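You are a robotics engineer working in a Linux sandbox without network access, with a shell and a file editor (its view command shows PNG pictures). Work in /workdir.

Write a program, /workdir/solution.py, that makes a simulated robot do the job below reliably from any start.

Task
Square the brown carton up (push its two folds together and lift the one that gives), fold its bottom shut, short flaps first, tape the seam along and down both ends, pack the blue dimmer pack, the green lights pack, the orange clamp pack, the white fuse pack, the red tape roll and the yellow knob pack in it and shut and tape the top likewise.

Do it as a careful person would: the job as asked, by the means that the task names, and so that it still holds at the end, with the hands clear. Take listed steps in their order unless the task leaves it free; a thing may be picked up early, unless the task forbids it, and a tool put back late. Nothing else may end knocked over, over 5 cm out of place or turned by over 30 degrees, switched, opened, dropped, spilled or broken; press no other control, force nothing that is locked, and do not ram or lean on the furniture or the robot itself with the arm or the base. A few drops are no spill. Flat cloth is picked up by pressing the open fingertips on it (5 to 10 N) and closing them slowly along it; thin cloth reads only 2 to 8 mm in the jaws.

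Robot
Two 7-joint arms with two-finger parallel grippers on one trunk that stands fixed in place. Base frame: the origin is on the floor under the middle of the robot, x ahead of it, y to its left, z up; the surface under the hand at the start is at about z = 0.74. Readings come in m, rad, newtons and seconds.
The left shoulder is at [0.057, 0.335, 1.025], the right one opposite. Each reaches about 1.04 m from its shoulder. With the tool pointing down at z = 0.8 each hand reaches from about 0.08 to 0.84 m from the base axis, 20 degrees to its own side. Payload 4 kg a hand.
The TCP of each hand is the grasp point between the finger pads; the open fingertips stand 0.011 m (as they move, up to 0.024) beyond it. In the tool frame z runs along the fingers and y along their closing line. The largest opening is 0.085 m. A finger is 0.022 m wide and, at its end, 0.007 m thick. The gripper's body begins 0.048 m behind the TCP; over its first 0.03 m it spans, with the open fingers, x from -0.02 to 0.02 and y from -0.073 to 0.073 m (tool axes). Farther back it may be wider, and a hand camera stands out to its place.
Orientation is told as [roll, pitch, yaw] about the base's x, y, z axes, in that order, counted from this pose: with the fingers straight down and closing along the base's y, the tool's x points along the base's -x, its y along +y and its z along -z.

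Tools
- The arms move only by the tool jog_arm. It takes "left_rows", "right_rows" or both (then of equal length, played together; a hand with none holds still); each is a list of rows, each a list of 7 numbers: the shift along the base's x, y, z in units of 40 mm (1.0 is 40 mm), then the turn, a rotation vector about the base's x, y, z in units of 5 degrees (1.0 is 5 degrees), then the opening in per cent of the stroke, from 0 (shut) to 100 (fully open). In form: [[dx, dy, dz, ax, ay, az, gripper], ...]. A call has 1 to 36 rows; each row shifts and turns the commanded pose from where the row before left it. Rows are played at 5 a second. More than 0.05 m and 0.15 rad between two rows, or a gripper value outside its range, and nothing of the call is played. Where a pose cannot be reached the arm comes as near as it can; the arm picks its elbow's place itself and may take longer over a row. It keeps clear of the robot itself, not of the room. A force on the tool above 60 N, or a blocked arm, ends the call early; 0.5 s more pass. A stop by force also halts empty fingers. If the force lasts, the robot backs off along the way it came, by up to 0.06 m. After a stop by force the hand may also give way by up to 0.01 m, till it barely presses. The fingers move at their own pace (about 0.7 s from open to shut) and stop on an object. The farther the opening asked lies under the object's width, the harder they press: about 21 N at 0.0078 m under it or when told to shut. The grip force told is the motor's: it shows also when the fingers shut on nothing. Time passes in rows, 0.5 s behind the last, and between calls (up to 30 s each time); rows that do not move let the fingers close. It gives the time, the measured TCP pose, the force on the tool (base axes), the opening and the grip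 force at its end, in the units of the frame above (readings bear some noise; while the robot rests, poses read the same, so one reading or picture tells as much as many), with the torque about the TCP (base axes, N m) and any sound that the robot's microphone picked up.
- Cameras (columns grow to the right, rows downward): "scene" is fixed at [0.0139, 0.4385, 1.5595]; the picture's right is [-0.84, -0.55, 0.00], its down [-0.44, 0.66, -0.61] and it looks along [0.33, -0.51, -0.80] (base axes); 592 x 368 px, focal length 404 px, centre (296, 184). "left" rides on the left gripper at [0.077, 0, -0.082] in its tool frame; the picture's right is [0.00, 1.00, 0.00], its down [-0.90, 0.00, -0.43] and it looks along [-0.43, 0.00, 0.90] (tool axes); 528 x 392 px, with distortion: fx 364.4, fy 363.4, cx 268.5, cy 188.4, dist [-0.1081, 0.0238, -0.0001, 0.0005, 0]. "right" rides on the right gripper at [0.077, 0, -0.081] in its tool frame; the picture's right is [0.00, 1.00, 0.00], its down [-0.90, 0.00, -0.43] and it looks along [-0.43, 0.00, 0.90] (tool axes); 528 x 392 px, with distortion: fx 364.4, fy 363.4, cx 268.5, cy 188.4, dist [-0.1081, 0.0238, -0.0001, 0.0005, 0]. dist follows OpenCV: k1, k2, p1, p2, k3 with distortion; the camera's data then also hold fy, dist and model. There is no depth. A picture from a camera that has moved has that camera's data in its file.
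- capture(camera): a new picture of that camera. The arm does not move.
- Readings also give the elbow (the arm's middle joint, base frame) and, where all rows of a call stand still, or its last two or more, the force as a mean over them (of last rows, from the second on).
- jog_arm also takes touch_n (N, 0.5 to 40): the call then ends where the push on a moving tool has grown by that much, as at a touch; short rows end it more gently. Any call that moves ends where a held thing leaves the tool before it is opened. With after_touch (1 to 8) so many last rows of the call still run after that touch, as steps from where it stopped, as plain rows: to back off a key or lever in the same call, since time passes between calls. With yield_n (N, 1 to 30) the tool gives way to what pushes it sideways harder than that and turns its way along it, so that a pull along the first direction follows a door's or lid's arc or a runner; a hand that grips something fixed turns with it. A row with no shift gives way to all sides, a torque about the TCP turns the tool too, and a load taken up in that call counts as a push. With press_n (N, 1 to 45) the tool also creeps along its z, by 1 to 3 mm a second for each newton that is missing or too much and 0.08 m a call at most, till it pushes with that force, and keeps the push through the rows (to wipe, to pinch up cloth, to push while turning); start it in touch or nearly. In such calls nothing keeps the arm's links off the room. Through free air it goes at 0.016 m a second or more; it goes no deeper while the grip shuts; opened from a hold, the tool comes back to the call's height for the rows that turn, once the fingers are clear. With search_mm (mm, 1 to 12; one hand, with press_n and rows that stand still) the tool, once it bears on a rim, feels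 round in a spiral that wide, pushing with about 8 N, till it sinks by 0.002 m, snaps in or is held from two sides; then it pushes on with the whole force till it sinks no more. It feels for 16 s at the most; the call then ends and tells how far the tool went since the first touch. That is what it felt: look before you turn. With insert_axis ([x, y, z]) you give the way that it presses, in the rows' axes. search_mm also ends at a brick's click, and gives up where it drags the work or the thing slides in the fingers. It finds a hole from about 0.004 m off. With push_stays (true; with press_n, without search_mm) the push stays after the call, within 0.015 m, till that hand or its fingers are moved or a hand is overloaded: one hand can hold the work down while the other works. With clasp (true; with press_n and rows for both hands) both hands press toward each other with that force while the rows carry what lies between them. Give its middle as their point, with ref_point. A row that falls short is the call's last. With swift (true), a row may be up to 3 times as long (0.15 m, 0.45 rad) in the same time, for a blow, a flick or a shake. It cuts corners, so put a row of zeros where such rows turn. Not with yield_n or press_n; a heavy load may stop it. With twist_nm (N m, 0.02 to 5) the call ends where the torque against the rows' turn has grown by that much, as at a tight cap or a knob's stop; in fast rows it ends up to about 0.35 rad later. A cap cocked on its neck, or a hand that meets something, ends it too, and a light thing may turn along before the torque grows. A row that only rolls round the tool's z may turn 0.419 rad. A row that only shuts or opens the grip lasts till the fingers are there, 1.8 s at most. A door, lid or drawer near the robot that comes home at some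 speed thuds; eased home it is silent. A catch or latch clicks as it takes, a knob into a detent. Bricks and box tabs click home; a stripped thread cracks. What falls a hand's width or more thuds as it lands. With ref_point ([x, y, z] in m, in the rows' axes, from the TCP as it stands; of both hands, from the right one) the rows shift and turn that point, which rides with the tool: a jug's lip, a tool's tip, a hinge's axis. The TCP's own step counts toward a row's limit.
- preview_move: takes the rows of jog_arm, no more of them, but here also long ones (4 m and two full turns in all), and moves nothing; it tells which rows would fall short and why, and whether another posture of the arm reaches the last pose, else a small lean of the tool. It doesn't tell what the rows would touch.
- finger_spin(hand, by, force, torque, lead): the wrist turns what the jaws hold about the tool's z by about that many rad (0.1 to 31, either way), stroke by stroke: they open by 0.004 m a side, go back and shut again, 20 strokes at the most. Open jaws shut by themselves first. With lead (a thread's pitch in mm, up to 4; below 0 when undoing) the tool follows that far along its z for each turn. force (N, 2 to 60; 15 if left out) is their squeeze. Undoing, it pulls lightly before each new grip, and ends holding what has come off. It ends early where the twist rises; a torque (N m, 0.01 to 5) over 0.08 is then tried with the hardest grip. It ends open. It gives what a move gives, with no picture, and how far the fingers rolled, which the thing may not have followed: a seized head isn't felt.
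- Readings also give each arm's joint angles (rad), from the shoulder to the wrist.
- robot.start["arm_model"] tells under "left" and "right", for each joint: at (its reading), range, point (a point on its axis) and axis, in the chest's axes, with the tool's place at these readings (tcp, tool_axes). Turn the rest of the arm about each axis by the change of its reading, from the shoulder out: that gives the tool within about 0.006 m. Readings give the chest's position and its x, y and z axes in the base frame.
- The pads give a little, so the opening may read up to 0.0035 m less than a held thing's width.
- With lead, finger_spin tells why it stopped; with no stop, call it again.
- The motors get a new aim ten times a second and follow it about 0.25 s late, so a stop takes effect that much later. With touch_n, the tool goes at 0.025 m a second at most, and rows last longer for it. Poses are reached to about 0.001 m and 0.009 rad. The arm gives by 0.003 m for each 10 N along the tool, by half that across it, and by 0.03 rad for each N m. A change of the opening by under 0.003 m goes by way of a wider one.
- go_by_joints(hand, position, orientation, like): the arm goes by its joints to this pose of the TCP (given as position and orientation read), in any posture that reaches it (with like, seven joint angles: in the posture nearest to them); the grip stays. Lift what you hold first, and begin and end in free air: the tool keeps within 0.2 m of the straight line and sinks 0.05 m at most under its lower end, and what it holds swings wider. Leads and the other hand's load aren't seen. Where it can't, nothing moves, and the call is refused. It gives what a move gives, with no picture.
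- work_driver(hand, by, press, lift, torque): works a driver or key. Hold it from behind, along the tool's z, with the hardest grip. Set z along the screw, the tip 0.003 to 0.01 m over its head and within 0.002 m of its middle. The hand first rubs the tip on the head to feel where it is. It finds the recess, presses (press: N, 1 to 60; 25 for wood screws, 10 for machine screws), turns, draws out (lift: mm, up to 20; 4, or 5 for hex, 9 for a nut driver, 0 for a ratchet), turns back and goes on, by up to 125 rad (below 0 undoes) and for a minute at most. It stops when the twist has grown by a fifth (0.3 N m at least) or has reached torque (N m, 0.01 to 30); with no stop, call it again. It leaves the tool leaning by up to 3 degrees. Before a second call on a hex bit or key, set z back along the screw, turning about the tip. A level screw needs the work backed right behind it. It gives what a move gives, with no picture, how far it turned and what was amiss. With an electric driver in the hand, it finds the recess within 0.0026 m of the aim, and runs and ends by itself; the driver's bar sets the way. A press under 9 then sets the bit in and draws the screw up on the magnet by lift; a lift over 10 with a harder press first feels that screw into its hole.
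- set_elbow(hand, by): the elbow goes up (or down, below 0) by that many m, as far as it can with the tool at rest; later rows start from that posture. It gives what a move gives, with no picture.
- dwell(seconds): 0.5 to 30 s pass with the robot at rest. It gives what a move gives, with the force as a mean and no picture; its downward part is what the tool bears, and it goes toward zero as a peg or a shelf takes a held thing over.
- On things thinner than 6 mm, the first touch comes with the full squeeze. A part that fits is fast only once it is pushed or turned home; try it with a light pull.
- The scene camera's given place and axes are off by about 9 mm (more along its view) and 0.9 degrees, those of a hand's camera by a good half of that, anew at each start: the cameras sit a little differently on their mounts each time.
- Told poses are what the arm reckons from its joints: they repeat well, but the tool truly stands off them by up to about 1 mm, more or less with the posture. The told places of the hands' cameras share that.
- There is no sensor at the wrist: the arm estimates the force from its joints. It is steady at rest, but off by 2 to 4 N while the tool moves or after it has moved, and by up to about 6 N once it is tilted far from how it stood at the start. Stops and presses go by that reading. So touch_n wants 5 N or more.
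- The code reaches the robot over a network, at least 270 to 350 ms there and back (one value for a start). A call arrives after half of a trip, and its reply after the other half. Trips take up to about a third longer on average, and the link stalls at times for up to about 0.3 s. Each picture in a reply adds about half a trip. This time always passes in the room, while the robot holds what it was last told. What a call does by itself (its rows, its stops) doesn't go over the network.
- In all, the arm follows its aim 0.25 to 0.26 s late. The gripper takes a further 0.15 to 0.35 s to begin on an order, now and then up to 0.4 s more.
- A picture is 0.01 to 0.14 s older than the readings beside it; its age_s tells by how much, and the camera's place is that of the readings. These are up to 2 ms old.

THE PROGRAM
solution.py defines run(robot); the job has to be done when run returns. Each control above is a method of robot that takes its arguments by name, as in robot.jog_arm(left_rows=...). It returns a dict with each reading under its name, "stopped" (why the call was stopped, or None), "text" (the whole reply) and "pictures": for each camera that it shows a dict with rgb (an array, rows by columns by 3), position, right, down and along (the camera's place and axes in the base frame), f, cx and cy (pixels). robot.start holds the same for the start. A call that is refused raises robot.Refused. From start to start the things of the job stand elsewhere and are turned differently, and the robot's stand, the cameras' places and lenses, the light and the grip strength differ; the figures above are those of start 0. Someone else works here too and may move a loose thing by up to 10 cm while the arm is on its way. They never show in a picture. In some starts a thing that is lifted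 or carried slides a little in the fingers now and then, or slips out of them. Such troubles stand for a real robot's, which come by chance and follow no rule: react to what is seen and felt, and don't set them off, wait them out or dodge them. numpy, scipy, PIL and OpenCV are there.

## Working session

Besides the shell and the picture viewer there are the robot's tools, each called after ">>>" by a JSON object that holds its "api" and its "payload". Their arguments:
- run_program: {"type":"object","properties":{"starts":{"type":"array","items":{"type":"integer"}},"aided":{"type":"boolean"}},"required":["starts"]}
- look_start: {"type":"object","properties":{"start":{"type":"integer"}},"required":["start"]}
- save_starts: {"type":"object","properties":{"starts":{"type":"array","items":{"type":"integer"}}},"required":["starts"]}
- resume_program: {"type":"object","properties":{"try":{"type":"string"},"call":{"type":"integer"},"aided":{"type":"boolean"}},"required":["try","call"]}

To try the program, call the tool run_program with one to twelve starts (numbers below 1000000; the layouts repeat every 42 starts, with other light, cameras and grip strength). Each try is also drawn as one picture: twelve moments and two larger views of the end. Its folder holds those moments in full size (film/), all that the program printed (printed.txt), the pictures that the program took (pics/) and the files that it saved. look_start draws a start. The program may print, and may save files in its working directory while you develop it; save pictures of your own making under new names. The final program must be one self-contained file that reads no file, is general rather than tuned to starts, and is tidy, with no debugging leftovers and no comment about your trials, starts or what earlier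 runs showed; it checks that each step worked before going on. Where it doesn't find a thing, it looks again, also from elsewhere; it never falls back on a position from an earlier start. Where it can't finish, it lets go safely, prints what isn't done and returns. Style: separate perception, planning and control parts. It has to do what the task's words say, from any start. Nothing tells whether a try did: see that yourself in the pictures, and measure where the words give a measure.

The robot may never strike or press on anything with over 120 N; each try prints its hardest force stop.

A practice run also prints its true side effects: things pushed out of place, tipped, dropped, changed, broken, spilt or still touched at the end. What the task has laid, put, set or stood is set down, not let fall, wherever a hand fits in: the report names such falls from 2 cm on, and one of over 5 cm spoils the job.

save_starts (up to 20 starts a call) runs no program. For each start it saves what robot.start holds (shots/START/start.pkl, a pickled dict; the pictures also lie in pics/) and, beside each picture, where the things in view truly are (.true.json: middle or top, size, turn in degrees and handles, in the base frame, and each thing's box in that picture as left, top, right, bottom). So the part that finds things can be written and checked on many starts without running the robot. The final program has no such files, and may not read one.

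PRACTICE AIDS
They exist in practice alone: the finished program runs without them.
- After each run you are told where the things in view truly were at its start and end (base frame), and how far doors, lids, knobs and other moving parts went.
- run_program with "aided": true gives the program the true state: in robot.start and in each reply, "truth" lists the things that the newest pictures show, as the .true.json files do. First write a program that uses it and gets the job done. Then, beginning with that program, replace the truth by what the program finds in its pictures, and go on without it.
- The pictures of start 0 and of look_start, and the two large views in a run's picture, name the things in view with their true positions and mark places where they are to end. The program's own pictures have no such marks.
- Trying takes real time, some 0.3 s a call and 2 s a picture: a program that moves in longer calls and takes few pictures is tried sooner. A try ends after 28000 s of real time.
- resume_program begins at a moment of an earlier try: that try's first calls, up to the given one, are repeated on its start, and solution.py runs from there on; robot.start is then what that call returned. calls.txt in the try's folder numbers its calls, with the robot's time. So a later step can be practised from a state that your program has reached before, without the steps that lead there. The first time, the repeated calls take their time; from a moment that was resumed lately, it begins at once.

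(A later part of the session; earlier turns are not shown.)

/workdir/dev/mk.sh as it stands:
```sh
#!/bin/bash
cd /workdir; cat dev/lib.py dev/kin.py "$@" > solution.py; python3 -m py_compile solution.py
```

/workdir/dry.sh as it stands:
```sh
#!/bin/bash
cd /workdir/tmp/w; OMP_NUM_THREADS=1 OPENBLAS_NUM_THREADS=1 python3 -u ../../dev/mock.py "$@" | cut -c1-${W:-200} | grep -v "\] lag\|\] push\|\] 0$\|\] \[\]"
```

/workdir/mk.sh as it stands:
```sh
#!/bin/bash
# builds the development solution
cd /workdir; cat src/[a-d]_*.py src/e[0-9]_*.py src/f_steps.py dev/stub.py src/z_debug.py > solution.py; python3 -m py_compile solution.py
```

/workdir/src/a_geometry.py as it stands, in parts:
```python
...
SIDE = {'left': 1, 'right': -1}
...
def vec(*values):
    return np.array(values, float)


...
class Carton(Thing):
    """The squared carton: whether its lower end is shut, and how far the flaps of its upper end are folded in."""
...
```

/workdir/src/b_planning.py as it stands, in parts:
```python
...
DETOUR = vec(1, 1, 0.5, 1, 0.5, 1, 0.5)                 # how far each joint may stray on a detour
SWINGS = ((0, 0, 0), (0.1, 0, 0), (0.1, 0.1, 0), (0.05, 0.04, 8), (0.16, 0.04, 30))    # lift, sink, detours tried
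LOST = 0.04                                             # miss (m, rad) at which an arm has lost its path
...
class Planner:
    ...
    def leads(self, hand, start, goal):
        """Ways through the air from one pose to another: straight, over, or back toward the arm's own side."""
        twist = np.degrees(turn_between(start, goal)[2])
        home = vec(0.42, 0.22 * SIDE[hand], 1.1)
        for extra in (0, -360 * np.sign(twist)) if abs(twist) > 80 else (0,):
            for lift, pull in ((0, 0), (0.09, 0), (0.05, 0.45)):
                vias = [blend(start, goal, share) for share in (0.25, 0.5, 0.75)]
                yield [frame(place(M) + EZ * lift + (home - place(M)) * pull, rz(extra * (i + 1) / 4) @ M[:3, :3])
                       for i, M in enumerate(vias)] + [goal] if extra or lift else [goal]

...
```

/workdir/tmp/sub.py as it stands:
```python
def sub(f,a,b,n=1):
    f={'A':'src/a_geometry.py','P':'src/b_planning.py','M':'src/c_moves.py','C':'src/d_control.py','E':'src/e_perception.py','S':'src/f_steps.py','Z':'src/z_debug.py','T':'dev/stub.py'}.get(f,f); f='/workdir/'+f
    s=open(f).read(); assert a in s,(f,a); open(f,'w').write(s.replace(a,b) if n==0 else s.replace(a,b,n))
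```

```bash
cd /workdir; cat dev/stub.py src/z_debug.py dev/mock.py; cat tmp/sub.py
```

```text
# ---- truth-based stand-in for the perception
def shear_of(T):
    W = [t for n, t in T.items() if n in ('brown carton left wall', 'brown carton right wall', 'brown carton back wall')]
    if not W: return 2
    t = max(W, key=lambda t: t['at']); return 180 - t['now'] if 'back' in t['name'] else t['now']
def true_pose(thing, near, T=None):
    T = T or TRUTH
    if thing.name == 'carton':
        parts = {n[13:]: t for n, t in T.items() if n.startswith('brown carton') and n.endswith('flap')}
        if not parts: c = T['brown carton']; return frame((*c['centre'][:2], TABLE_Z), rz(c['yaw'] + 90))
        newest = max(t['at'] for t in parts.values()); parts = {n: t for n, t in parts.items() if t['at'] >= newest - (2 if thing is not FLAT or near is not None else 99)}
        lw = shear_of(T); P, Y = [], []
        for n, t in parts.items():
            wall, end = n.split()[:2]; a, p = vec(*t['axis']), vec(*t['pivot']); e = 1 if end == 'top' else -1
            if thing in (FLAT, LYING):
                if p[2] > 0.76 and thing is FLAT: return None
                if thing is LYING and wall in ('left', 'right'): continue
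                y = a * e * (1 if wall in ('back', 'left') else -1); yaw = atan2(y[1], y[0]) - 90
                ly = {'front': 0, 'back': -0.14 * cos(lw), 'left': 0.0305, 'right': -0.17}[wall]
                P.append(p - rz(yaw) @ vec(e * (RIM - CARD * (wall in ('left', 'right'))), ly, 0)); Y.append(yaw)
            else:
                if abs(a[2]) > 0.1: return None
                inward = np.cross(a, EZ * np.sign(p[2] - TABLE_Z + thing.low[2])); long = wall in ('front', 'back')
                along = a * 0; s = cos(lw) * 0.07
                P.append(p + unit(inward) * (0.0718 * sin(lw) if long else 0.1018))
                if long: Y.append(yaw_of(near) + wrap(atan2(a[1], a[0]) - yaw_of(near), 180))
        if not Y: return None
        p, yaw = np.mean(P, 0), np.mean(Y)
        if thing is FLAT: return frame((*p[:2], TABLE_Z), rz(yaw))
        if thing is LYING: return frame((*p[:2], TABLE_Z), rz(yaw)) @ frame((0, -0.07 * cos(lw), WIDTH / 2 + CARD), rz(90) @ rx(-90)) if lw > 60 else None
        pv = {n.split()[0]: vec(*t['pivot']) for n, t in parts.items()}
        for a, b in (('left', 'right'), ('front', 'back')):
            if a in pv and b in pv: p = (pv[a] + pv[b]) / 2
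        return frame((*p[:2], TABLE_Z - thing.low[2]), rz(yaw))
    if thing is GUN:
        g = T['blue tape gun']; return frame(g['centre'], rz(g['yaw'])) @ frame((0.1415, -0.0505, 0))
    if thing is LEAFLET: L = T['carton leaflet']; return frame((*L['centre'][:2], TABLE_Z), rz(L['yaw'] + 90)) @ frame((-0.097, 0, 0))
    t = T[thing.name]
    if thing is GOODS_BOARD: return frame((*t['centre'][:2], TABLE_Z), rz(t['yaw'] + 90))
    return frame(t['centre'], rz(t['yaw']))
def truth_name(thing): return {'carton': 'brown carton', 'tape gun': 'blue tape gun', 'leaflet': 'carton leaflet'}.get(thing.name, thing.name)
def state_name(thing): return [k for k, v in globals().items() if v is thing and k.isupper()][0] if thing not in GOODS else thing.name
class Eyes: pass
def error(thing, pose, T):
    per = 90 if thing.name.startswith('yellow') else 360 if thing in (FLAT, GUN) else 180
    R = pose[:3, :3] @ T[:3, :3].T
    return np.r_[(place(pose) - place(T)) * 1000, 0 if 'red' in thing.name else wrap(atan2(R[1, 0], R[0, 0]), per)].round(1)
def log_look(kind, views, **k):
    with open('looks.pkl', 'ab') as f: pickle.dump(dict(kind=kind, views=[v.tag for v in views], reads=[v.read for v in views], n=SPY.n, truth=dict(TRUTH), fresh=True, read=views[-1].read, **k), f)
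def truth_for(thing, near, views):
    name = truth_name(thing)
    at = max([t['at'] for n, t in TRUTH.items() if n.startswith(name) and (n.endswith('flap') or name != 'brown carton')], default=-1)
    return true_pose(thing, near) if at >= views[0].tag[0] else None
_locate, _moved_by, _in_hand, _mount_error, _front, _end = locate, moved_by, in_hand, mount_error, table_front, table_end
LAST_FIT = []
_likely = likely
def likely(thing, fit): LAST_FIT[:] = [fit]; return _likely(thing, fit)
def locate(thing, views, near, reach, turn):
    if SPY.mock:
        if thing.name in SPY.known: return Fit(near, usual_shape(thing), 1, 1, 1)
        SPY.known.add(thing.name)
        return Fit(true_pose(thing, None) if truth_name(thing) in TRUTH else near, usual_shape(thing), 1, 1, 1)
    t = time.time(); out = _locate(thing, views, near, reach, turn); fit = LAST_FIT[0]; T = truth_for(thing, fit.pose, views)
    log_look('find', views, thing=state_name(thing), near=near, reach=reach, turn=turn, fit=tuple(fit))
    say('find' if out else 'NOT FOUND', state_name(thing)[:13], views[-1].tag[1][0], place(fit.pose)[:2].round(3), '%.0f' % yaw_of(fit.pose), 'off %.0f' % (1000 * distance_of(thing, fit.pose, near)),
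        'e%.2f c%.2f s%.2f' % fit[2:], *([fit.shape.round().astype(int)] if len(fit.shape) else []), *(() if T is None else ('err', error(thing, fit.pose, T))),
        flaps() if thing.name == 'carton' and TRUTH and os.environ.get('FLAPS') else '')
    return out
def moved_by(thing, views, pose, shape):
    if SPY.mock: return 0
    out = _moved_by(thing, views, pose, shape); fit = LAST_FIT[0]; T = truth_for(thing, pose, views)
    log_look('is_at', views, thing=state_name(thing), near=pose, shape=shape, fit=tuple(fit))
    if out > 0.004 or fit.edges < 0.2 or T is not None and norm(error(thing, pose, T)) > 4: say('moved', state_name(thing)[:13], '%.0f' % (1000 * out), 'e%.2f c%.2f s%.2f' % fit[2:], *(() if T is None else ('true', error(thing, pose, T))))
    return out
def in_hand(thing, view, tool, grip):
    if SPY.mock: return grip
    out = _in_hand(thing, view, tool, grip); log_look('grip', [view], thing=state_name(thing), tool=tool, grip=grip); true = ''
    if thing is GUN and 'blue tape gun' in TRUTH:
        G = tool @ inverse(GUN_GRIP); g = TRUTH['blue tape gun']; c = apply(inverse(G), g['centre']); h = apply(inverse(G), g['handles'][0])
        a = atan2(h[2] - c[2], c[0] - h[0]); m = (c + h) / 2; T = inverse(frame([m[0], 0, m[2]], ry(a)) @ frame([0.1885, 0, 0])) @ GUN_GRIP
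        true = 'true %s %.1f' % (((place(T) - place(grip)) * 1000).round(), np.degrees(turn_between(grip, T)[1]))
    elif thing.name in TRUTH: true = 'true %s tilt %s' % ((-1000 * apply(grip @ inverse(tool), TRUTH[thing.name]['centre'])).round(), TRUTH[thing.name]['tilt'])
    say('in hand', 'NONE' if out is None else '%s %.1f' % (((place(out) - place(grip)) * 1000).round(), np.degrees(turn_between(grip, out)[1])), true)
    return out
def mount_error(views):
    if SPY.mock: return np.eye(4)
    log_look('calibrate', views); M = _mount_error(views); say('mount', len(views), (place(M) * 1000).round(1), np.degrees(turn_between(np.eye(4), M)).round(2)); return M
def bench_shift():
    c = (TRUTH['carton leaflet']['centre'][:2] - vec(0.66, -0.195)) if 'carton leaflet' in TRUTH else vec(*TRUTH['goods board']['centre'][:2]) - (0.39, 0.14)
    return np.round(c / 0.05) * 0.05
def table_front(views): return 0.198 + bench_shift()[0] if SPY.mock else _front(views)
def table_end(views, front):
    if SPY.mock: return -0.744 + bench_shift()[1]
    log_look('bench', views); out = _end(views, front); say('table', round(front, 3), out and round(out, 3)); return out
_seam, _leg = seam_taped, leg_length
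def seam_taped(view, box): return 1 if SPY.mock else (log_look('tape', [view], near=box), round(_seam(view, box), 2))[1]
def leg_length(view, box, end): return 0.05 if SPY.mock else round(_leg(view, box, end), 3)
def packed(job, good, hand):
    if SPY.mock: return
    log_look('packed', [job.view(hand)], thing=good.name, near=job.box); t = TRUTH.get(good.name)
    if t: say('packed', good.name, (apply(inverse(job.box), t['centre']) * 1000).round(0), '%.0f' % wrap(t['yaw'] - yaw_of(job.box), 180), t['tilt'])
_view = Job.view
class Blank: told = np.eye(4)
def _spy_view(self, camera):
    view = (SPY.capture(camera=camera), Blank())[1] if SPY.mock else _view(self, camera)
    view.tag, view.read = (SPY.n, camera), {a: b for a, b in SPY.last.items() if a not in ('pictures', 'truth', 'text')}
    return view
Job.view = _spy_view

# ---------------------------------------------------------------- debugging (not in the final program)
import sys, traceback, pickle, time, os
np.set_printoptions(precision=4, suppress=True, linewidth=170)
TRUTH = {}
class Spy:
    def __init__(s, robot):
        s.r = robot; s.n = 0; s.known = set(); s.mock = type(robot).__name__ == 'Mock'; s.start = dict(robot.start); s.Refused = robot.Refused; s.last = s.start
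        if 'arm_model' not in s.start:
            s.start['arm_model'] = pickle.load(open('/workdir/shots/19/start.pkl', 'rb'))['arm_model']
        s.note(robot.start)
    def note(s, r):
        for t in r.get('truth') or []: TRUTH[t['name']] = dict(t, at=s.n)
    def __getattr__(s, name):
        def f(**k):
            try: r = getattr(s.r, name)(**k)
            except s.Refused as e:
                s.n += 1; say('REFUSED', name, e, {a: np.round(b, 2) for a, b in k.items() if a in ('like', 'position')}, np.round(s.last[k.get('hand', 'left') + '_joint angles'], 2)); raise
            s.n += 1; s.note(r)
            if 'left_position' in r:
                s.last = r
                if not s.mock:
                    with open('log.txt', 'a') as fh: fh.write(repr((s.n, name, k, {a: b for a, b in r.items() if a not in ('text', 'pictures', 'truth')})) + '\n')
                extra = [l for l in r['text'].split('\n') if not l.startswith(('t:', 'left_', 'right_', 'chest', 'left joints', 'right joints', 'hardest', 'stops so', 'heard: rip', 'right hand out of reach, approached as far as the arm can: row 1'))]
                if extra or r['stopped']: print(f'  [{s.n}] TEXT', [e[:150] for e in extra] or r['stopped'])
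            return r
        return f
SPY = None
def say(*a): print(f"[{SPY.n} {SPY.last['t']:.0f}s]", *a)
def flaps(): return ' '.join(f"{''.join(w[0] for w in n.split()[2:])}={x['now']:.0f}" for n, x in sorted(TRUTH.items()) if n.startswith('brown') and 'now' in x and abs(x['now']) > 2.5 and n.split()[2:] not in (['back', 'wall'], ['right', 'wall']))
def report(arms, tag=''):
    if SPY.mock: return
    def state(h):
        e = (place(arms.pose(h)) - place(arms.aim[h])) * 1000
        return f"{h[0].upper()} F{arms.force(h).round(0)} e{e.round(0)} w{arms.width(h)*1000:.1f}"
    say(tag, state('left'), state('right'))
def save(i, job):
    if SPY.mock: return
    arms = job.arms; arms.play()
    pickle.dump(dict(n=SPY.n, step=i, aim=arms.aim, opening=arms.opening, load=arms.load, room=job.room.__dict__, truth=TRUTH, poses=job.poses, carton=state_name(job.carton), grip=job.grip,
                     mounts=job.mounts, shape=job.shape, holding=arms.holding), open(f'ck_{i}.pkl', 'wb'))
def load(job):
    d = pickle.load(open(open('/workdir/resume.txt').read().strip(), 'rb')); arms = job.arms
    SPY.n = d['n']; arms.aim, arms.opening, arms.load = d['aim'], d['opening'], d['load']
    job.room.__dict__.update(d['room']); job.poses = d['poses']; job.carton = globals()[d['carton']]; job.grip = d['grip']; job.mounts, job.shape, arms.holding = d['mounts'], d['shape'], d['holding']
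    for k, v in d['truth'].items(): TRUTH.setdefault(k, v)
    return d['step']
def main(robot):
    job = Job(robot); first = load(job) if robot.start['t'] > 1 else 0
    last = int(open('/workdir/last.txt').read()) if os.path.exists('/workdir/last.txt') else 99
    for i, (name, step) in list(enumerate(job.steps()))[first:last + 1]:
        save(i, job); say('STEP', i, name, 'call', SPY.n); step()
    say('DONE')
def run(robot):
    global SPY
    out = sys.stdout
    if type(robot).__name__ != 'Mock': sys.stdout = open('out.txt', 'w', buffering=1)
    SPY = Spy(robot)
    try: main(SPY)
    except Exception: say('FAILED', traceback.format_exc()[-700:] if not isinstance(sys.exc_info()[1], Trouble) else (sys.exc_info()[1], [f.name for f in traceback.extract_tb(sys.exc_info()[2])][2:]))
    sys.stdout = out
_check = Arms.check_hold
Arms.check_hold = lambda self: None if SPY.mock else _check(self)
def why(pl, hand, path, load, touches):
    ch = pl.chains[hand]; path, = refine(path)
    span = norm([apply(M, (0, 0, -0.3095)) - ch.shoulder for M in path], axis=1)
    s = f'{hand} span {span.min():.2f}-{span.max():.2f}'
    q = ch.postures(path[0])
    if not len(q): return s + ' no posture'
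    c, miss = ch.track(q, path); cost, b = pl.rate(hand, c, load, touches); cost += BARRED * (miss > LOST); i = cost.argmin(); b = b[i]
    hg = pl.room.gap(b[:, HAND], touches); mg = np.minimum(c[i] - ch.limits[:, 0], ch.limits[:, 1] - c[i])
    return s + ' cost %.1f arm %.3f hand %.3f@%s own %.3f margin %.2f@%s jump %.2f miss %.3f n %d/%d' % (cost[i], pl.room.gap(b[:, 2:ARM.stop]).min(), hg.min(), tuple(map(int, np.unravel_index(hg.argmin(), hg.shape))), ball_gap(b[:, :len(UPPER_ARM)], b[:, HAND]).min(), mg.min(), tuple(map(int, np.unravel_index(mg.argmin(), mg.shape))), np.abs(np.diff(c[i], axis=0)).max() if len(path) > 1 else 0, miss[i], (cost < 100).sum(), len(path))
_choose = Planner.choose
def _spy_choose(self, arms, ways, touches):
    t = time.time(); best = _choose(self, arms, ways, touches)
    caller = [f.name for f in traceback.extract_stack() if f.name not in ('approach', '_spy_choose', 'reach_for', '<lambda>')][-2:]
    if best[0] > float(os.environ.get('SHOW', 2.5)) * len(ways): say('  plan', *caller, '%.1fs' % (time.time() - t), 'cost %.1f' % best[0], [(h[0], '%.1f' % p.cost, [w is p.way for w in ways[h]].index(True), len(p.lead), len(p.postures)) for h, p in best[1] or ()])
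    if best[1] is None and os.environ.get('WHY'):
        for h in ways:
            for i, w in enumerate(ways[h][:30]): print('     ', i, why(self, h, w.path, arms.load[h], touches))
    return best
Planner.choose = _spy_choose
_rate = Planner.rate
def _spy_rate(self, hand, course, load, touches=None):
    cost, b = _rate(self, hand, course, load, touches)
    if os.environ.get('LEAD') and touches is None:
        ch = self.chains[hand]; i = cost.argmin(); hg = self.room.gap(b[i][:, HAND]); ag = self.room.gap(b[i][:, 2:ARM.stop]); own = ball_gap(b[i][:, :len(UPPER_ARM)], b[i][:, HAND])
        print('      lead', hand, len(course), 'cost %.1f arm %.3f@%s hand %.3f@%s own %.3f@%d margin %.2f jump %.2f' % (cost[i], ag.min(), np.unravel_index(ag.argmin(), ag.shape)[0], hg.min(), tuple(map(int, np.unravel_index(hg.argmin(), hg.shape))), own.min(), own.argmin(), ch.margin(course[i]).min(), np.abs(np.diff(course[i], axis=0)).max()))
    return cost, b
Planner.rate = _spy_rate
_easiest = Job.easiest
def _spy_easiest(self, thing, spots, costs, count=1):
    t = time.time(); best = _easiest(self, thing, spots, costs, count); p = best[0]
    say('  spot', traceback.extract_stack()[-2].name, '%.1fs' % (time.time() - t), place(p)[:2].round(3), '%.0f' % yaw_of(p), '%.1f' % self.clearance(thing, p), np.round(list(costs(p)), 1))
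    return best
Job.easiest = _spy_easiest
"""Kinematics-only stand-in for the robot: checks that plans exist and rows are legal."""
import os,sys,pickle,json,numpy as np
from scipy.spatial.transform import Rotation as Rot
sys.path.insert(0,'/workdir/dev'); from layouts import things
class Refused(Exception): pass
class Mock:
    offline=True; Refused=Refused
    def __init__(s,S,n):
        s.S=S; s.start=pickle.load(open(f'/workdir/shots/{n}/start.pkl','rb'))
        s.start['truth']=things(n)
        s.k={h:S['Chain'](s.start['arm_model'][h],np.array(s.start['chest position'])) for h in S['HANDS']}
        s.q={h:np.array(s.start[h+'_joint angles']) for h in s.k}; s.t=0; s.w={h:0.085 for h in s.k}
        s.cmd={h:s.pose(h) for h in s.k}
    def pose(s,h):
        p,R,_,_=s.k[h].forward(s.q[h][None]); return s.S['frame'](p[0],R[0])
    def reply(s):
        r=dict(stopped=None,text='t:',t=s.t,pictures={c:None for c in ('left','right','scene')})
        for h in s.k:
            M=s.pose(h); r[h+'_position']=M[:3,3].tolist(); r[h+'_orientation']=Rot.from_matrix(M[:3,:3]@s.S['DOWN']).as_euler('xyz').tolist()
            r[h+'_joint angles']=s.q[h].tolist(); r[h+'_ft_force']=[0,0,0]; r[h+'_wrist_torque']=[0,0,0]; r[h+'_width']=s.w[h]; r[h+'_grasp_force']=0
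        return r
    def jog_arm(s,left_rows=None,right_rows=None,**k):
        n=0
        for h,rows in (('left',left_rows),('right',right_rows)):
            worst=0;mg=9
            for r in rows or ():
                d=np.array(r[:3])*0.04; a=np.radians(r[3:6])*5
                assert np.linalg.norm(d)<=0.0501 and np.linalg.norm(a)<=0.1501,r
                s.cmd[h]=s.S['frame'](s.cmd[h][:3,3]+d,Rot.from_rotvec(a).as_matrix()@s.cmd[h][:3,:3])
                c,m=s.k[h].track(s.q[h][None],[s.cmd[h]]); s.q[h]=c[0,0]; worst=max(worst,m[0]); mg=min(mg,s.k[h].margin(s.q[h])); s.w[h]=r[6]*0.00085
            if worst>0.02 or mg<0.03: print('  MOCK',h,'miss %.3f margin %.2f'%(worst,mg))
            n=max(n,len(rows or ()))
        s.t+=n*0.2+0.9; return s.reply()
    def go_by_joints(s,hand,position,orientation,like):
        s.q[hand]=np.array(like); s.cmd[hand]=s.S['frame'](position,Rot.from_euler('xyz',orientation).as_matrix()@s.S['DOWN']); s.t+=3.2; return s.reply()
    def capture(s,camera): s.t+=0.5; return s.reply()
    def dwell(s,seconds): s.t+=seconds; return s.reply()
    def set_elbow(s,hand,by):
        c,r=s.k[hand].elbow_choices(s.q[hand][None],s.cmd[hand]); s.q[hand]=c[0,np.abs(r[0]-by).argmin()]; s.t+=3; return s.reply()
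if __name__=='__main__':
    for n in sys.argv[1:]:
        S={}; exec(compile(open(os.environ.get('SOL','/workdir/solution.py')).read(),'solution.py','exec'),S); print('=====',n); S['run'](Mock(S,int(n)))
def sub(f,a,b,n=1):
    f={'A':'src/a_geometry.py','P':'src/b_planning.py','M':'src/c_moves.py','C':'src/d_control.py','E':'src/e_perception.py','S':'src/f_steps.py','Z':'src/z_debug.py','T':'dev/stub.py'}.get(f,f); f='/workdir/'+f
    s=open(f).read(); assert a in s,(f,a); open(f,'w').write(s.replace(a,b) if n==0 else s.replace(a,b,n))
```

```bash
cd /workdir; ./mk.sh; time WHY=1 ./dry.sh 19 | tail -40; cat tmp/t3.py; cat tmp/t5.py
```

```text
===== 19
[0 0s] STEP 0 find the things call 0
[19 31s] STEP 1 square the carton up call 19
[21 34s]   spot lay_ready 0.0s [ 0.37  -0.125] 0 0.0 [0. 0.]
[31 67s] STEP 2 stand it bottom up call 31
[31 67s]   spot station 5.7s [ 0.378 -0.144] 60 0.0 [2.2 0.  0.  0.  0.  0. ]
[31 67s]   spot stand_up 3.3s [ 0.338 -0.144] 85 0.0 [0.6 0.2]
[51 108s] STEP 3 fold its bottom shut call 51
[70 164s] STEP 4 tape its bottom call 70
[80 181s]   plan main tape 1.1s cost 100.0 []
      0 left span 0.61-0.64 cost 0.0 arm 0.117 hand 0.165@(2, 9) own 0.224 margin 0.42@(0, 5) jump 0.09 miss 0.004 n 47/12
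      1 left span 0.62-0.65 cost 0.0 arm 0.122 hand 0.165@(2, 8) own 0.236 margin 0.51@(0, 5) jump 0.10 miss 0.002 n 33/12
      2 left span 0.59-0.62 cost 0.0 arm 0.122 hand 0.165@(2, 9) own 0.245 margin 0.52@(1, 0) jump 0.10 miss 0.003 n 46/12
      3 left span 0.58-0.61 cost 0.0 arm 0.121 hand 0.165@(2, 9) own 0.241 margin 0.54@(1, 0) jump 0.09 miss 0.004 n 36/12
      4 left span 0.55-0.58 cost 0.0 arm 0.124 hand 0.164@(3, 8) own 0.260 margin 0.59@(0, 0) jump 0.08 miss 0.004 n 33/12
      0 right span 0.63-0.70 cost 0.6 arm 0.045 hand 0.061@(5, 10) own 0.204 margin 0.24@(4, 5) jump 0.18 miss 0.008 n 26/14
[81 186s]   plan main tape 1.1s cost 100.0 []
      0 left span 0.61-0.64 cost 0.0 arm 0.117 hand 0.165@(2, 9) own 0.224 margin 0.42@(0, 5) jump 0.09 miss 0.004 n 47/12
      1 left span 0.62-0.65 cost 0.0 arm 0.122 hand 0.165@(2, 8) own 0.236 margin 0.51@(0, 5) jump 0.10 miss 0.002 n 33/12
      2 left span 0.59-0.62 cost 0.0 arm 0.122 hand 0.165@(2, 9) own 0.245 margin 0.52@(1, 0) jump 0.10 miss 0.003 n 46/12
      3 left span 0.58-0.61 cost 0.0 arm 0.121 hand 0.165@(2, 9) own 0.241 margin 0.54@(1, 0) jump 0.09 miss 0.004 n 36/12
      4 left span 0.55-0.58 cost 0.0 arm 0.124 hand 0.164@(3, 8) own 0.260 margin 0.59@(0, 0) jump 0.08 miss 0.004 n 33/12
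      0 right span 0.63-0.70 cost 0.6 arm 0.045 hand 0.061@(5, 10) own 0.204 margin 0.24@(4, 5) jump 0.18 miss 0.008 n 26/14
[81 186s] FAILED (Trouble('the arms find no way to do it'), ['<lambda>', 'tape', 'reach_for', 'approach'])
exec(open('/workdir/dev/off2.py').read())
for n in map(int,sys.argv[1:]): explain(*until_fail(n))
exec(open('/workdir/dev/off2.py').read())
job,last=until_fail(int(sys.argv[1])); os.environ['LEAD']='1'
arms=job.arms; pl=job.planner
for h in sys.argv[2:]:
  print(arms.joints(h).round(2),place(arms.aim[h]).round(3))
  for move in last['moves'] if isinstance(last['moves'],list) else [last['moves']]:
    for w in move.get(h,[])[:2]:
        print(place(w.path[0]).round(3), why(pl,h,w.path,arms.load[h],last['touches']))
        a=(h,arms.joints(h),arms.aim[h],w,refine(w.path)[0],arms.load[h],last['touches'])
        print('direct'); P=pl.direct_plans(*a); print('swung'); P+=pl.swung_plans(*a)
        for p in sorted(P,key=lambda p:p.cost)[:2]: print(p.cost,[q.round(2) for q in p.postures])
print({k:(place(inverse(v[0])).round(2),v[1].round(2)) for k,v in job.room.blocks.items()})
real	0m27.213s
user	0m26.988s
sys	0m0.184s
```

```bash
cd /workdir; cat dev/off2.py; cd tmp/w; python3 ../t5.py 19 left right | tail -40 | cut -c1-220
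```

```text
import sys,time
sys.path.insert(0,'/workdir/dev'); import mock
exec(open('/workdir/solution.py').read())
def make(n):
    global SPY
    TRUTH.clear(); SPY=Spy(mock.Mock(globals(),n)); job=Job(SPY); job.survey(); return job
def detail(job,hand,way,load,touches):
    pl=job.planner; chain=pl.chains[hand]; path=np.concatenate([p.path for p in (way,*way.then)])
    span=norm(wrists(path)-chain.shoulder,axis=1); print('span ',span.round(2))
    if not chain.reaches(path): return
    sw=np.linspace(-50,50,5); elbow,poses=chain.elbows(path,sw).reshape(-1,3),np.tile(path,(5,1,1)); wrist=wrists(poses)
    balls=arm_balls(chain.shoulder,elbow,wrist,poses[:,:3,3],poses[:,:3,:3],load)
    bend=np.arccos(np.clip(((wrist-elbow)*poses[:,:3,2]).sum(1)/chain.fore,-1,1))
    M=pl.margins(balls[:,None],(chain.limits[5,1]-bend)[:,None],touches); c=sum(shortfall(m,*l) for m,*l in M).reshape(5,-1)+np.abs(sw)[:,None]/200; i=c.argmin(0); j=np.arange(len(path))
    print('swiv ',sw[i])
    for nm,(m,*_) in zip(('arm  ','hand ','own  ','j6   '),M): print(nm,m.reshape(5,-1)[i,j].round(3 if nm!='j6   ' else 2))
def until_fail(n):
    """run the mock till a Trouble; returns job and the failing approach's arguments"""
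    global SPY
    TRUTH.clear(); SPY=Spy(mock.Mock(globals(),n)); job=Job(SPY); last={}
    real=job.arms.approach
    def spy(moves,touches=(),opening=None):
        r=real(moves,touches,opening)
        if r is None: last.update(moves=moves,touches=touches)
        return r
    job.arms.approach=spy
    import io,contextlib
    with contextlib.redirect_stdout(io.StringIO()):
        try:
            for name,step in job.steps(): step()
        except Trouble as e: err=e
        else: err=None
    print(n,name,err)
    return job,last
def explain(job,last):
    pl=job.planner; arms=job.arms
    for move in last['moves'] if isinstance(last['moves'],list) else [last['moves']]:
        for h in move:
            for w in move[h][:6]:
                print('  ',why(pl,h,w.path,arms.load[h],last['touches']))
                if pl.chains[h].reaches(w.path):
                    a=(h,arms.joints(h),arms.aim[h],w,refine(w.path)[0],arms.load[h],last['touches'])
                    P=sorted(pl.direct_plans(*a)+pl.swung_plans(*a),key=lambda p:p.cost)[:3]; now=pl.chains[OTHER[h]].balls(arms.joints(OTHER[h]),arms.load[OTHER[h]])
                    print('      ',[('%.1f'%p.cost,'lead %.3f'%ball_gap(p.lead_balls,now).min(),'work %.3f'%ball_gap(p.work_balls,now).min()) for p in P])
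[-1.1   0.63 -1.83  1.53  0.62  1.76 -2.23] [0.4  0.36 1.12]
[ 0.383 -0.129  0.998] left span 0.61-0.64 cost 0.0 arm 0.117 hand 0.165@(2, 9) own 0.224 margin 0.42@(0, 5) jump 0.09 miss 0.004 n 47/12
direct
      lead left 1 cost 118.1 arm 0.123@15 hand 0.024@(15, 8) own 0.175@0 margin -2.17 jump 0.24
      lead left 1 cost 118.3 arm 0.123@17 hand 0.024@(17, 8) own 0.173@2 margin -2.19 jump 0.23
      lead left 1 cost 118.3 arm 0.122@19 hand 0.024@(19, 8) own 0.175@1 margin -2.20 jump 0.19
      lead left 1 cost 100.3 arm 0.104@28 hand 0.024@(28, 8) own 0.157@24 margin -0.04 jump 0.15
      lead left 1 cost 101.5 arm 0.104@28 hand 0.024@(28, 8) own 0.126@21 margin -0.18 jump 0.14
      lead left 1 cost 101.7 arm 0.102@28 hand 0.024@(28, 8) own 0.122@21 margin -0.20 jump 0.16
swung
      lead left 12 cost 0.0 arm 0.066@13 hand 0.024@(25, 8) own 0.175@0 margin 0.29 jump 0.14
1.0651317385054961 [array([ 0.58,  0.94, -1.23,  1.04,  0.97,  1.73,  0.83])]
1.0799221053155972 [array([ 0.61,  0.87, -1.06,  1.04,  0.84,  1.66,  0.89])]
[ 0.382 -0.13   0.998] left span 0.62-0.65 cost 0.0 arm 0.122 hand 0.165@(2, 8) own 0.236 margin 0.51@(0, 5) jump 0.10 miss 0.002 n 33/12
direct
      lead left 1 cost 118.6 arm 0.122@15 hand 0.024@(15, 8) own 0.175@0 margin -2.23 jump 0.27
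      lead left 1 cost 118.7 arm 0.122@17 hand 0.024@(17, 8) own 0.174@1 margin -2.25 jump 0.25
      lead left 1 cost 118.9 arm 0.121@19 hand 0.024@(19, 8) own 0.175@0 margin -2.26 jump 0.21
      lead left 1 cost 101.1 arm 0.105@28 hand 0.024@(28, 8) own 0.138@23 margin -0.13 jump 0.14
      lead left 1 cost 102.3 arm 0.104@28 hand 0.024@(28, 8) own 0.104@21 margin -0.28 jump 0.15
      lead left 1 cost 102.4 arm 0.094@16 hand 0.024@(28, 8) own 0.103@21 margin -0.29 jump 0.15
swung
      lead left 12 cost 0.0 arm 0.067@13 hand 0.024@(27, 8) own 0.175@0 margin 0.20 jump 0.14
1.0626330576347969 [array([ 0.68,  0.93, -1.14,  1.01,  1.01,  1.79,  0.82])]
1.4238880804347578 [array([ 0.86,  0.76, -0.53,  1.02,  0.58,  1.58,  1.03])]
[-1.47  0.29 -1.    1.87  0.16  0.9   0.43] [ 0.405 -0.542  0.995]
[ 0.477 -0.028  1.186] right span 0.63-0.70 cost 0.6 arm 0.045 hand 0.061@(5, 10) own 0.204 margin 0.24@(4, 5) jump 0.18 miss 0.008 n 26/14
direct
      lead right 1 cost 102.3 arm 0.023@9 hand -0.016@(12, 10) own 0.198@5 margin 0.36 jump 0.13
      lead right 1 cost 103.6 arm -0.028@14 hand 0.016@(17, 10) own 0.187@7 margin 0.11 jump 0.15
      lead right 1 cost 202.1 arm 0.002@14 hand 0.004@(16, 10) own 0.195@7 margin 0.26 jump 0.13
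swung
      lead right 10 cost 100.9 arm 0.045@27 hand -0.001@(12, 10) own 0.215@25 margin 0.32 jump 0.06
      lead right 10 cost 101.1 arm 0.014@20 hand 0.015@(25, 10) own 0.215@27 margin 0.32 jump 0.10
      lead right 10 cost 103.7 arm -0.055@27 hand 0.016@(31, 10) own 0.199@27 margin 0.20 jump 0.16
      lead right 80 cost 101.3 arm 0.005@26 hand 0.016@(28, 10) own 0.219@26 margin 0.36 jump 0.13
      lead right 300 cost 101.3 arm 0.005@28 hand 0.016@(30, 10) own 0.218@28 margin 0.35 jump 0.13
102.71900575340467 [array([-0.27,  0.78, -1.  ,  1.  , -0.37,  1.6 , -1.16])]
102.7289162718501 [array([-0.27,  0.78, -1.  ,  1.  , -0.37,  1.6 , -1.16])]
{'clutter': (array([0.65, 0.48, 0.74]), array([0.17, 0.22, 0.09])), 'leaflet': (array([ 0.7 , -0.2 ,  0.84]), array([0.06, 0.23, 0.18])), 'carton': (array([ 0.42, -0.09,  0.85]), array([0.1 , 0.07, 0.11])), 'goods board'
```

```bash
cd /workdir; cat > tmp/e.py <<'E'
exec(open('/workdir/tmp/sub.py').read())
sub('P',"(0.05, 0.04, 8), (0.16, 0.04, 30))    # lift","(0.05, 0.04, 8), (0.16, 0, 30), (0.16, 0.04, 30))    # lift")
sub('P',"home = vec(0.42, 0.22 * SIDE[hand], 1.1)","home = vec(0.36, 0.22 * SIDE[hand], 1.12)")
sub('P',"((0, 0), (0.09, 0), (0.05, 0.45))","((0, 0), (0.09, 0), (0.05, 0.45), (0.1, 0.8))")
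E
python3 tmp/e.py; ./mk.sh; (./dry.sh 37 > tmp/dry/37.txt &); ./dry.sh 19; sleep 5; cat tmp/dry/37.txt
```

```text
===== 19
[0 0s] STEP 0 find the things call 0
[19 31s] STEP 1 square the carton up call 19
[21 34s]   spot lay_ready 0.0s [ 0.37  -0.125] 0 0.0 [0. 0.]
[31 67s] STEP 2 stand it bottom up call 31
[31 67s]   spot station 5.5s [ 0.378 -0.144] 60 0.0 [2.2 0.  0.  0.  0.  0. ]
[31 67s]   spot stand_up 3.4s [ 0.338 -0.144] 85 0.0 [0.6 0.2]
[51 108s] STEP 3 fold its bottom shut call 51
[67 156s] STEP 4 tape its bottom call 67
[90 205s] elbow [0.0188] [0.0188]
[92 216s] elbow [0.1278] [-0.0206]
[111 258s]   plan tape check_tape 0.0s cost 100.0 []
[113 261s] tape 1 1 0.05
[115 268s] tape -1 1 0.05
[115 268s] STEP 5 turn it over call 115
[115 268s] FAILED , -5, 10, 25)), costs, 3)
  File "solution.py", line 2197, in _spy_easiest
    t = time.time(); best = _easiest(self, thing, spots, costs, count); p = best[0]
                            ~~~~~~~~^^^^^^^^^^^^^^^^^^^^^^^^^^^^^^^^^^
  File "solution.py", line 1687, in easiest
    for cost in costs(pose) if total < bound else ():
                ^^^^^^^^^^^^^^^^^^^^^^^^^^^^^^^^^^^^
  File "solution.py", line 1854, in costs
    yield 3 * norm(place(pose) - place(self.box)) + self.clearance(Carton(0.085, 0.085), pose @ frame(R=ry(90)))
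                                                                   ~~~~~~^^^^^^^^^^^^^^
TypeError: Carton.__init__() missing 1 required positional argument: 'long'

===== 37
[0 0s] STEP 0 find the things call 0
[19 33s] STEP 1 square the carton up call 19
[21 36s]   spot lay_ready 0.1s [ 0.398 -0.294] 0 0.0 [0.6 0. ]
[27 45s]   spot lay_ready 0.0s [ 0.398 -0.294] 0 0.0 [0. 0.]
  MOCK right miss 0.027 margin 0.44
[37 79s] STEP 2 stand it bottom up call 37
[37 79s]   spot station 4.9s [ 0.388 -0.244] 45 1.4 [1.3 0.4 0.3 0.  0.  0. ]
[37 79s]   spot stand_up 3.9s [ 0.388 -0.269] 85 0.0 [0.5 0.3]
[60 127s] STEP 3 fold its bottom shut call 60
[76 172s] STEP 4 tape its bottom call 76
[97 217s] elbow [0.0348] [-0.0348]
[99 227s] elbow [0.0817] [0.]
[117 267s] tape 1 1 0.05
[117 267s]   plan tape check_tape 0.0s cost 100.0 []
[119 272s] tape -1 1 0.05
[119 272s] STEP 5 turn it over call 119
[119 272s] FAILED , -5, 10, 25)), costs, 3)
  File "solution.py", line 2197, in _spy_easiest
    t = time.time(); best = _easiest(self, thing, spots, costs, count); p = best[0]
                            ~~~~~~~~^^^^^^^^^^^^^^^^^^^^^^^^^^^^^^^^^^
  File "solution.py", line 1687, in easiest
    for cost in costs(pose) if total < bound else ():
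                ^^^^^^^^^^^^^^^^^^^^^^^^^^^^^^^^^^^^
  File "solution.py", line 1854, in costs
    yield 3 * norm(place(pose) - place(self.box)) + self.clearance(Carton(0.085, 0.085), pose @ frame(R=ry(90)))
                                                                   ~~~~~~^^^^^^^^^^^^^^
TypeError: Carton.__init__() missing 1 required positional argument: 'long'
```

```bash
cd /workdir; cat > tmp/e.py <<'E'
exec(open('/workdir/tmp/sub.py').read())
sub('S',"Carton(0.085, 0.085)","TUBE")
E
python3 tmp/e.py; ./mk.sh; (./dry.sh 37 > tmp/dry/37.txt &); ./dry.sh 19 | tail -32; sleep 8; tail -30 tmp/dry/37.txt
```

```text
[51 108s] STEP 3 fold its bottom shut call 51
[67 156s] STEP 4 tape its bottom call 67
[90 205s] elbow [0.0188] [0.0188]
[92 216s] elbow [0.1278] [-0.0206]
[111 258s]   plan tape check_tape 0.0s cost 100.0 []
[113 261s] tape 1 1 0.05
[115 268s] tape -1 1 0.05
[115 268s] STEP 5 turn it over call 115
[115 268s]   spot turn_over 5.7s [ 0.378 -0.094] -5 0.0 [0.1 0.4]
[115 268s]   plan turn_over carry 1.6s cost 9.8 [('l', '4.2', 1, 0, 1), ('r', '5.6', 1, 1, 1)]
[115 268s]   plan turn_over carry 1.7s cost 7.7 [('l', '4.1', 1, 0, 1), ('r', '3.5', 1, 1, 2)]
[115 268s]   plan turn_over carry 1.8s cost 7.5 [('l', '4.1', 1, 0, 1), ('r', '3.4', 1, 1, 1)]
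  MOCK left miss 0.029 margin 0.16
[134 317s]   spot station 4.8s [ 0.358 -0.144] 65 0.0 [0.  0.2 0.  0.  0.  0.  0. ]
[134 317s]   plan turn_over swing_to 7.5s cost 5.4 [('r', '5.0', 1, 0, 1)]
[142 333s] STEP 6 pack the blue dimmer pack call 142
[151 351s] STEP 7 pack the green lights pack call 151
[151 351s]   plan main pack 1.3s cost 100.0 []
[160 369s] STEP 8 pack the orange clamp pack call 160
[169 387s] STEP 9 pack the white fuse pack call 169
[178 403s] STEP 10 pack the red tape roll call 178
[187 419s] STEP 11 pack the yellow knob pack call 187
[196 436s] STEP 12 fold its top shut call 196
  MOCK left miss 0.032 margin 0.47
[219 506s] STEP 13 tape its top call 219
[241 554s] elbow [0.0657] [0.0657]
[243 564s] elbow [0.0623] [0.]
[261 604s] tape 1 1 0.05
[261 604s]   plan tape check_tape 0.0s cost 100.0 []
[263 611s] tape -1 1 0.05
[263 611s] STEP 14 take the hands away call 263
[265 618s] DONE
[119 272s]   plan turn_over carry 3.2s cost 5.5 [('l', '3.3', 4, 1, 2), ('r', '2.2', 5, 0, 1)]
[119 272s]   plan turn_over carry 2.9s cost 5.9 [('l', '3.7', 1, 0, 1), ('r', '2.2', 5, 0, 1)]
  MOCK left miss 0.037 margin 0.74
[131 304s]   spot station 6.3s [ 0.428 -0.294] 35 0.0 [0.  0.2 0.2 0.3 0.  0.  0.3]
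[139 318s] STEP 6 pack the blue dimmer pack call 139
[139 318s]   plan main pack 0.0s cost 100.0 []
[139 318s]   plan main pack 0.4s cost 100.0 []
[141 328s]   plan main pack 0.0s cost 100.0 []
[150 347s] STEP 7 pack the green lights pack call 150
[150 347s]   plan main pack 0.0s cost 100.0 []
[159 365s] STEP 8 pack the orange clamp pack call 159
[159 365s]   plan main pack 0.0s cost 100.0 []
[168 382s] STEP 9 pack the white fuse pack call 168
[168 382s]   plan main pack 0.0s cost 100.0 []
[177 398s] STEP 10 pack the red tape roll call 177
[177 398s]   plan main pack 0.0s cost 100.0 []
[186 414s] STEP 11 pack the yellow knob pack call 186
[186 414s]   plan main pack 0.0s cost 100.0 []
[195 432s] STEP 12 fold its top shut call 195
  MOCK left miss 0.053 margin 0.34
  MOCK left miss 0.026 margin 0.37
[217 494s] STEP 13 tape its top call 217
[238 538s] elbow [0.] [0.]
[239 545s] elbow [0.] [0.]
[255 581s]   plan tape check_tape 0.0s cost 100.0 []
[255 581s]   plan tape check_tape 0.0s cost 100.0 []
[255 581s]   plan tape check_tape 0.0s cost 100.0 []
[257 589s] tape -1 1 0.05
[257 589s] STEP 14 take the hands away call 257
[259 595s] DONE
```

>>> {"api": "run_program", "payload": {"starts": [19,26], "aided": true}}

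```text
start 19: the program ran to its end; ended at 619 s after 227 calls; force stops 0; side effects: carton left top is still touched; carton right top is still touched; picture: runs/050_start19/film.png
truly, at the start (base frame, m): brown carton middle [0.37, -0.125, 0.742], turned -90.0 degrees; blue dimmer pack middle [0.49, 0.192, 0.771], turned -88.0 degrees; brown carton inside top [0.325, -0.125, 0.813], turned -90.0 degrees; green lights pack middle [0.49, 0.086, 0.771], turned -92.0 degrees; orange clamp pack middle [0.39, 0.192, 0.766], turned -93.0 degrees; white fuse pack middle [0.39, 0.086, 0.762], turned -86.0 degrees; red tape roll middle [0.292, 0.192, 0.76], turned -90.0 degrees; yellow knob pack middle [0.292, 0.086, 0.765], turned -94.0 degrees; carton leaflet middle [0.66, -0.195, 0.873], turned -90.0 degrees; brown carton back top flap middle [0.456, -0.265, 0.751], turned to 0.0 degrees (shut 90.0, open 0.0); brown carton back wall middle [0.37, -0.265, 0.751], turned to 178.0 degrees (shut 90.0, open 0.0); brown carton front top flap middle [0.456, -0.125, 0.742], turned to 0.0 degrees (shut 90.0, open 0.0); brown carton left top flap middle [0.452, -0.095, 0.748], turned to 0.0 degrees (shut 90.0, open 0.0); brown carton left wall middle [0.37, -0.095, 0.748], turned to 2.0 degrees (shut 90.0, open 0.0); goods board middle [0.39, 0.14, 0.745], turned -90.0 degrees; brown carton back bottom flap middle [0.284, -0.265, 0.751], turned to 0.0 degrees (shut 90.0, open 0.0)
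truly, at the end (base frame, m): brown carton middle [0.301, -0.112, 0.792], turned 64.0 degrees; blue dimmer pack middle [0.347, -0.179, 0.767], turned 65.0 degrees; green lights pack middle [0.384, -0.101, 0.767], turned -116.0 degrees; orange clamp pack middle [0.338, -0.194, 0.802], turned -116.0 degrees; white fuse pack middle [0.364, -0.138, 0.798], turned -115.0 degrees; red tape roll middle [0.364, -0.14, 0.819], turned -137.0 degrees; yellow knob pack middle [0.387, -0.09, 0.811], turned 155.0 degrees; brown carton left top flap middle [0.323, -0.233, 0.875], turned to 2.6 degrees (shut 90.0, open 0.0); brown carton right top flap middle [0.41, -0.051, 0.875], turned to 1.8 degrees (shut 90.0, open 0.0); brown carton left wall middle [0.322, -0.234, 0.792], turned to 89.5 degrees (shut 90.0, open 0.0); brown carton right wall middle [0.41, -0.051, 0.792], turned to 89.5 degrees (shut 90.0, open 0.0); brown carton back top flap middle [0.428, -0.172, 0.879], turned to 4.8 degrees (shut 90.0, open 0.0); brown carton front top flap middle [0.3, -0.111, 0.879], turned to -1.4 degrees (shut 90.0, open 0.0); brown carton left bottom flap middle [0.337, -0.202, 0.746], turned to 89.9 degrees (shut 90.0, open 0.0); brown carton right bottom flap middle [0.395, -0.083, 0.746], turned to 89.9 degrees (shut 90.0, open 0.0); brown carton back wall middle [0.431, -0.173, 0.792], turned to 90.5 degrees (shut 90.0, open 0.0)
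truly, parts that move: brown carton back top flap turns from 90 (shut) to 0 (open) degrees: 0 at the start, -0.3 to 7.7 on the way, 4.8 at the end; brown carton back wall turns from 90 (shut) to 0 (open) degrees: 178 at the start, 45 to 178 on the way, 90.5 at the end; brown carton front top flap turns from 90 (shut) to 0 (open) degrees: 0 at the start, -1.5 to 2 on the way, -1.4 at the end; brown carton left top flap turns from 90 (shut) to 0 (open) degrees: 0 at the start, 0 to 2.6 on the way, 2.6 at the end; brown carton left wall turns from 90 (shut) to 0 (open) degrees: 2 at the start, 2 to 135 on the way, 89.5 at the end; brown carton back bottom flap turns from 90 (shut) to 0 (open) degrees: 0 at the start, -0.4 to 90.4 on the way, 90 at the end; brown carton left bottom flap turns from 90 (shut) to 0 (open) degrees: 0 at the start, 0 to 151.3 on the way, 89.9 at the end; brown carton front bottom flap turns from 90 (shut) to 0 (open) degrees: 0 at the start, 0 to 90.4 on the way, 90.2 at the end

start 26: the program ran to its end; ended at 71 s after 32 calls; force stops 0; side effects: none; picture: runs/050_start26/film.png
truly, at the start (base frame, m): brown carton middle [0.479, -0.07, 0.742], turned -69.0 degrees; blue dimmer pack middle [0.59, 0.242, 0.771], turned -88.0 degrees; brown carton inside top [0.438, -0.086, 0.813], turned -69.0 degrees; green lights pack middle [0.59, 0.136, 0.771], turned -92.0 degrees; orange clamp pack middle [0.49, 0.242, 0.766], turned -93.0 degrees; white fuse pack middle [0.49, 0.136, 0.762], turned -86.0 degrees; red tape roll middle [0.392, 0.242, 0.76], turned -90.0 degrees; yellow knob pack middle [0.392, 0.136, 0.765], turned -94.0 degrees; goods board middle [0.49, 0.19, 0.745], turned -90.0 degrees; brown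 carton back wall middle [0.528, -0.202, 0.751], turned to 178.0 degrees (shut 90.0, open 0.0); brown carton back top flap middle [0.609, -0.171, 0.751], turned to 0.0 degrees (shut 90.0, open 0.0); brown carton back bottom flap middle [0.448, -0.232, 0.751], turned to 0.0 degrees (shut 90.0, open 0.0); brown carton left wall middle [0.469, -0.042, 0.748], turned to 2.0 degrees (shut 90.0, open 0.0); brown carton front top flap middle [0.56, -0.04, 0.742], turned to 0.0 degrees (shut 90.0, open 0.0); brown carton left top flap middle [0.546, -0.013, 0.748], turned to 0.0 degrees (shut 90.0, open 0.0); brown carton front bottom flap middle [0.399, -0.101, 0.742], turned to 0.0 degrees (shut 90.0, open 0.0)
truly, at the end (base frame, m): blue dimmer pack middle [0.59, 0.242, 0.771], turned -88.0 degrees; brown carton inside top [0.438, -0.086, 0.813], turned -69.0 degrees; green lights pack middle [0.59, 0.136, 0.771], turned -92.0 degrees; orange clamp pack middle [0.49, 0.242, 0.766], turned -93.0 degrees; white fuse pack middle [0.49, 0.136, 0.762], turned -86.0 degrees; red tape roll middle [0.392, 0.242, 0.76], turned -90.0 degrees; yellow knob pack middle [0.392, 0.136, 0.765], turned -94.0 degrees
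truly, parts that move: brown carton back wall turns from 90 (shut) to 0 (open) degrees: 178 at the start, 178 to 178 on the way, 178 at the end; brown carton back top flap turns from 90 (shut) to 0 (open) degrees: 0 at the start, 0 to 0 on the way, 0 at the end; brown carton back bottom flap turns from 90 (shut) to 0 (open) degrees: 0 at the start, 0 to 0 on the way, 0 at the end; brown carton left wall turns from 90 (shut) to 0 (open) degrees: 2 at the start, 2 to 2 on the way, 2 at the end; brown carton front top flap turns from 90 (shut) to 0 (open) degrees: 0 at the start, 0 to 0 on the way, 0 at the end; brown carton left top flap turns from 90 (shut) to 0 (open) degrees: 0 at the start, 0 to 0 on the way, 0 at the end; brown carton front bottom flap turns from 90 (shut) to 0 (open) degrees: 0 at the start, 0 to 0 on the way, 0 at the end; brown carton left bottom flap turns from 90 (shut) to 0 (open) degrees: 0 at the start, 0 to 0 on the way, 0 at the end
```

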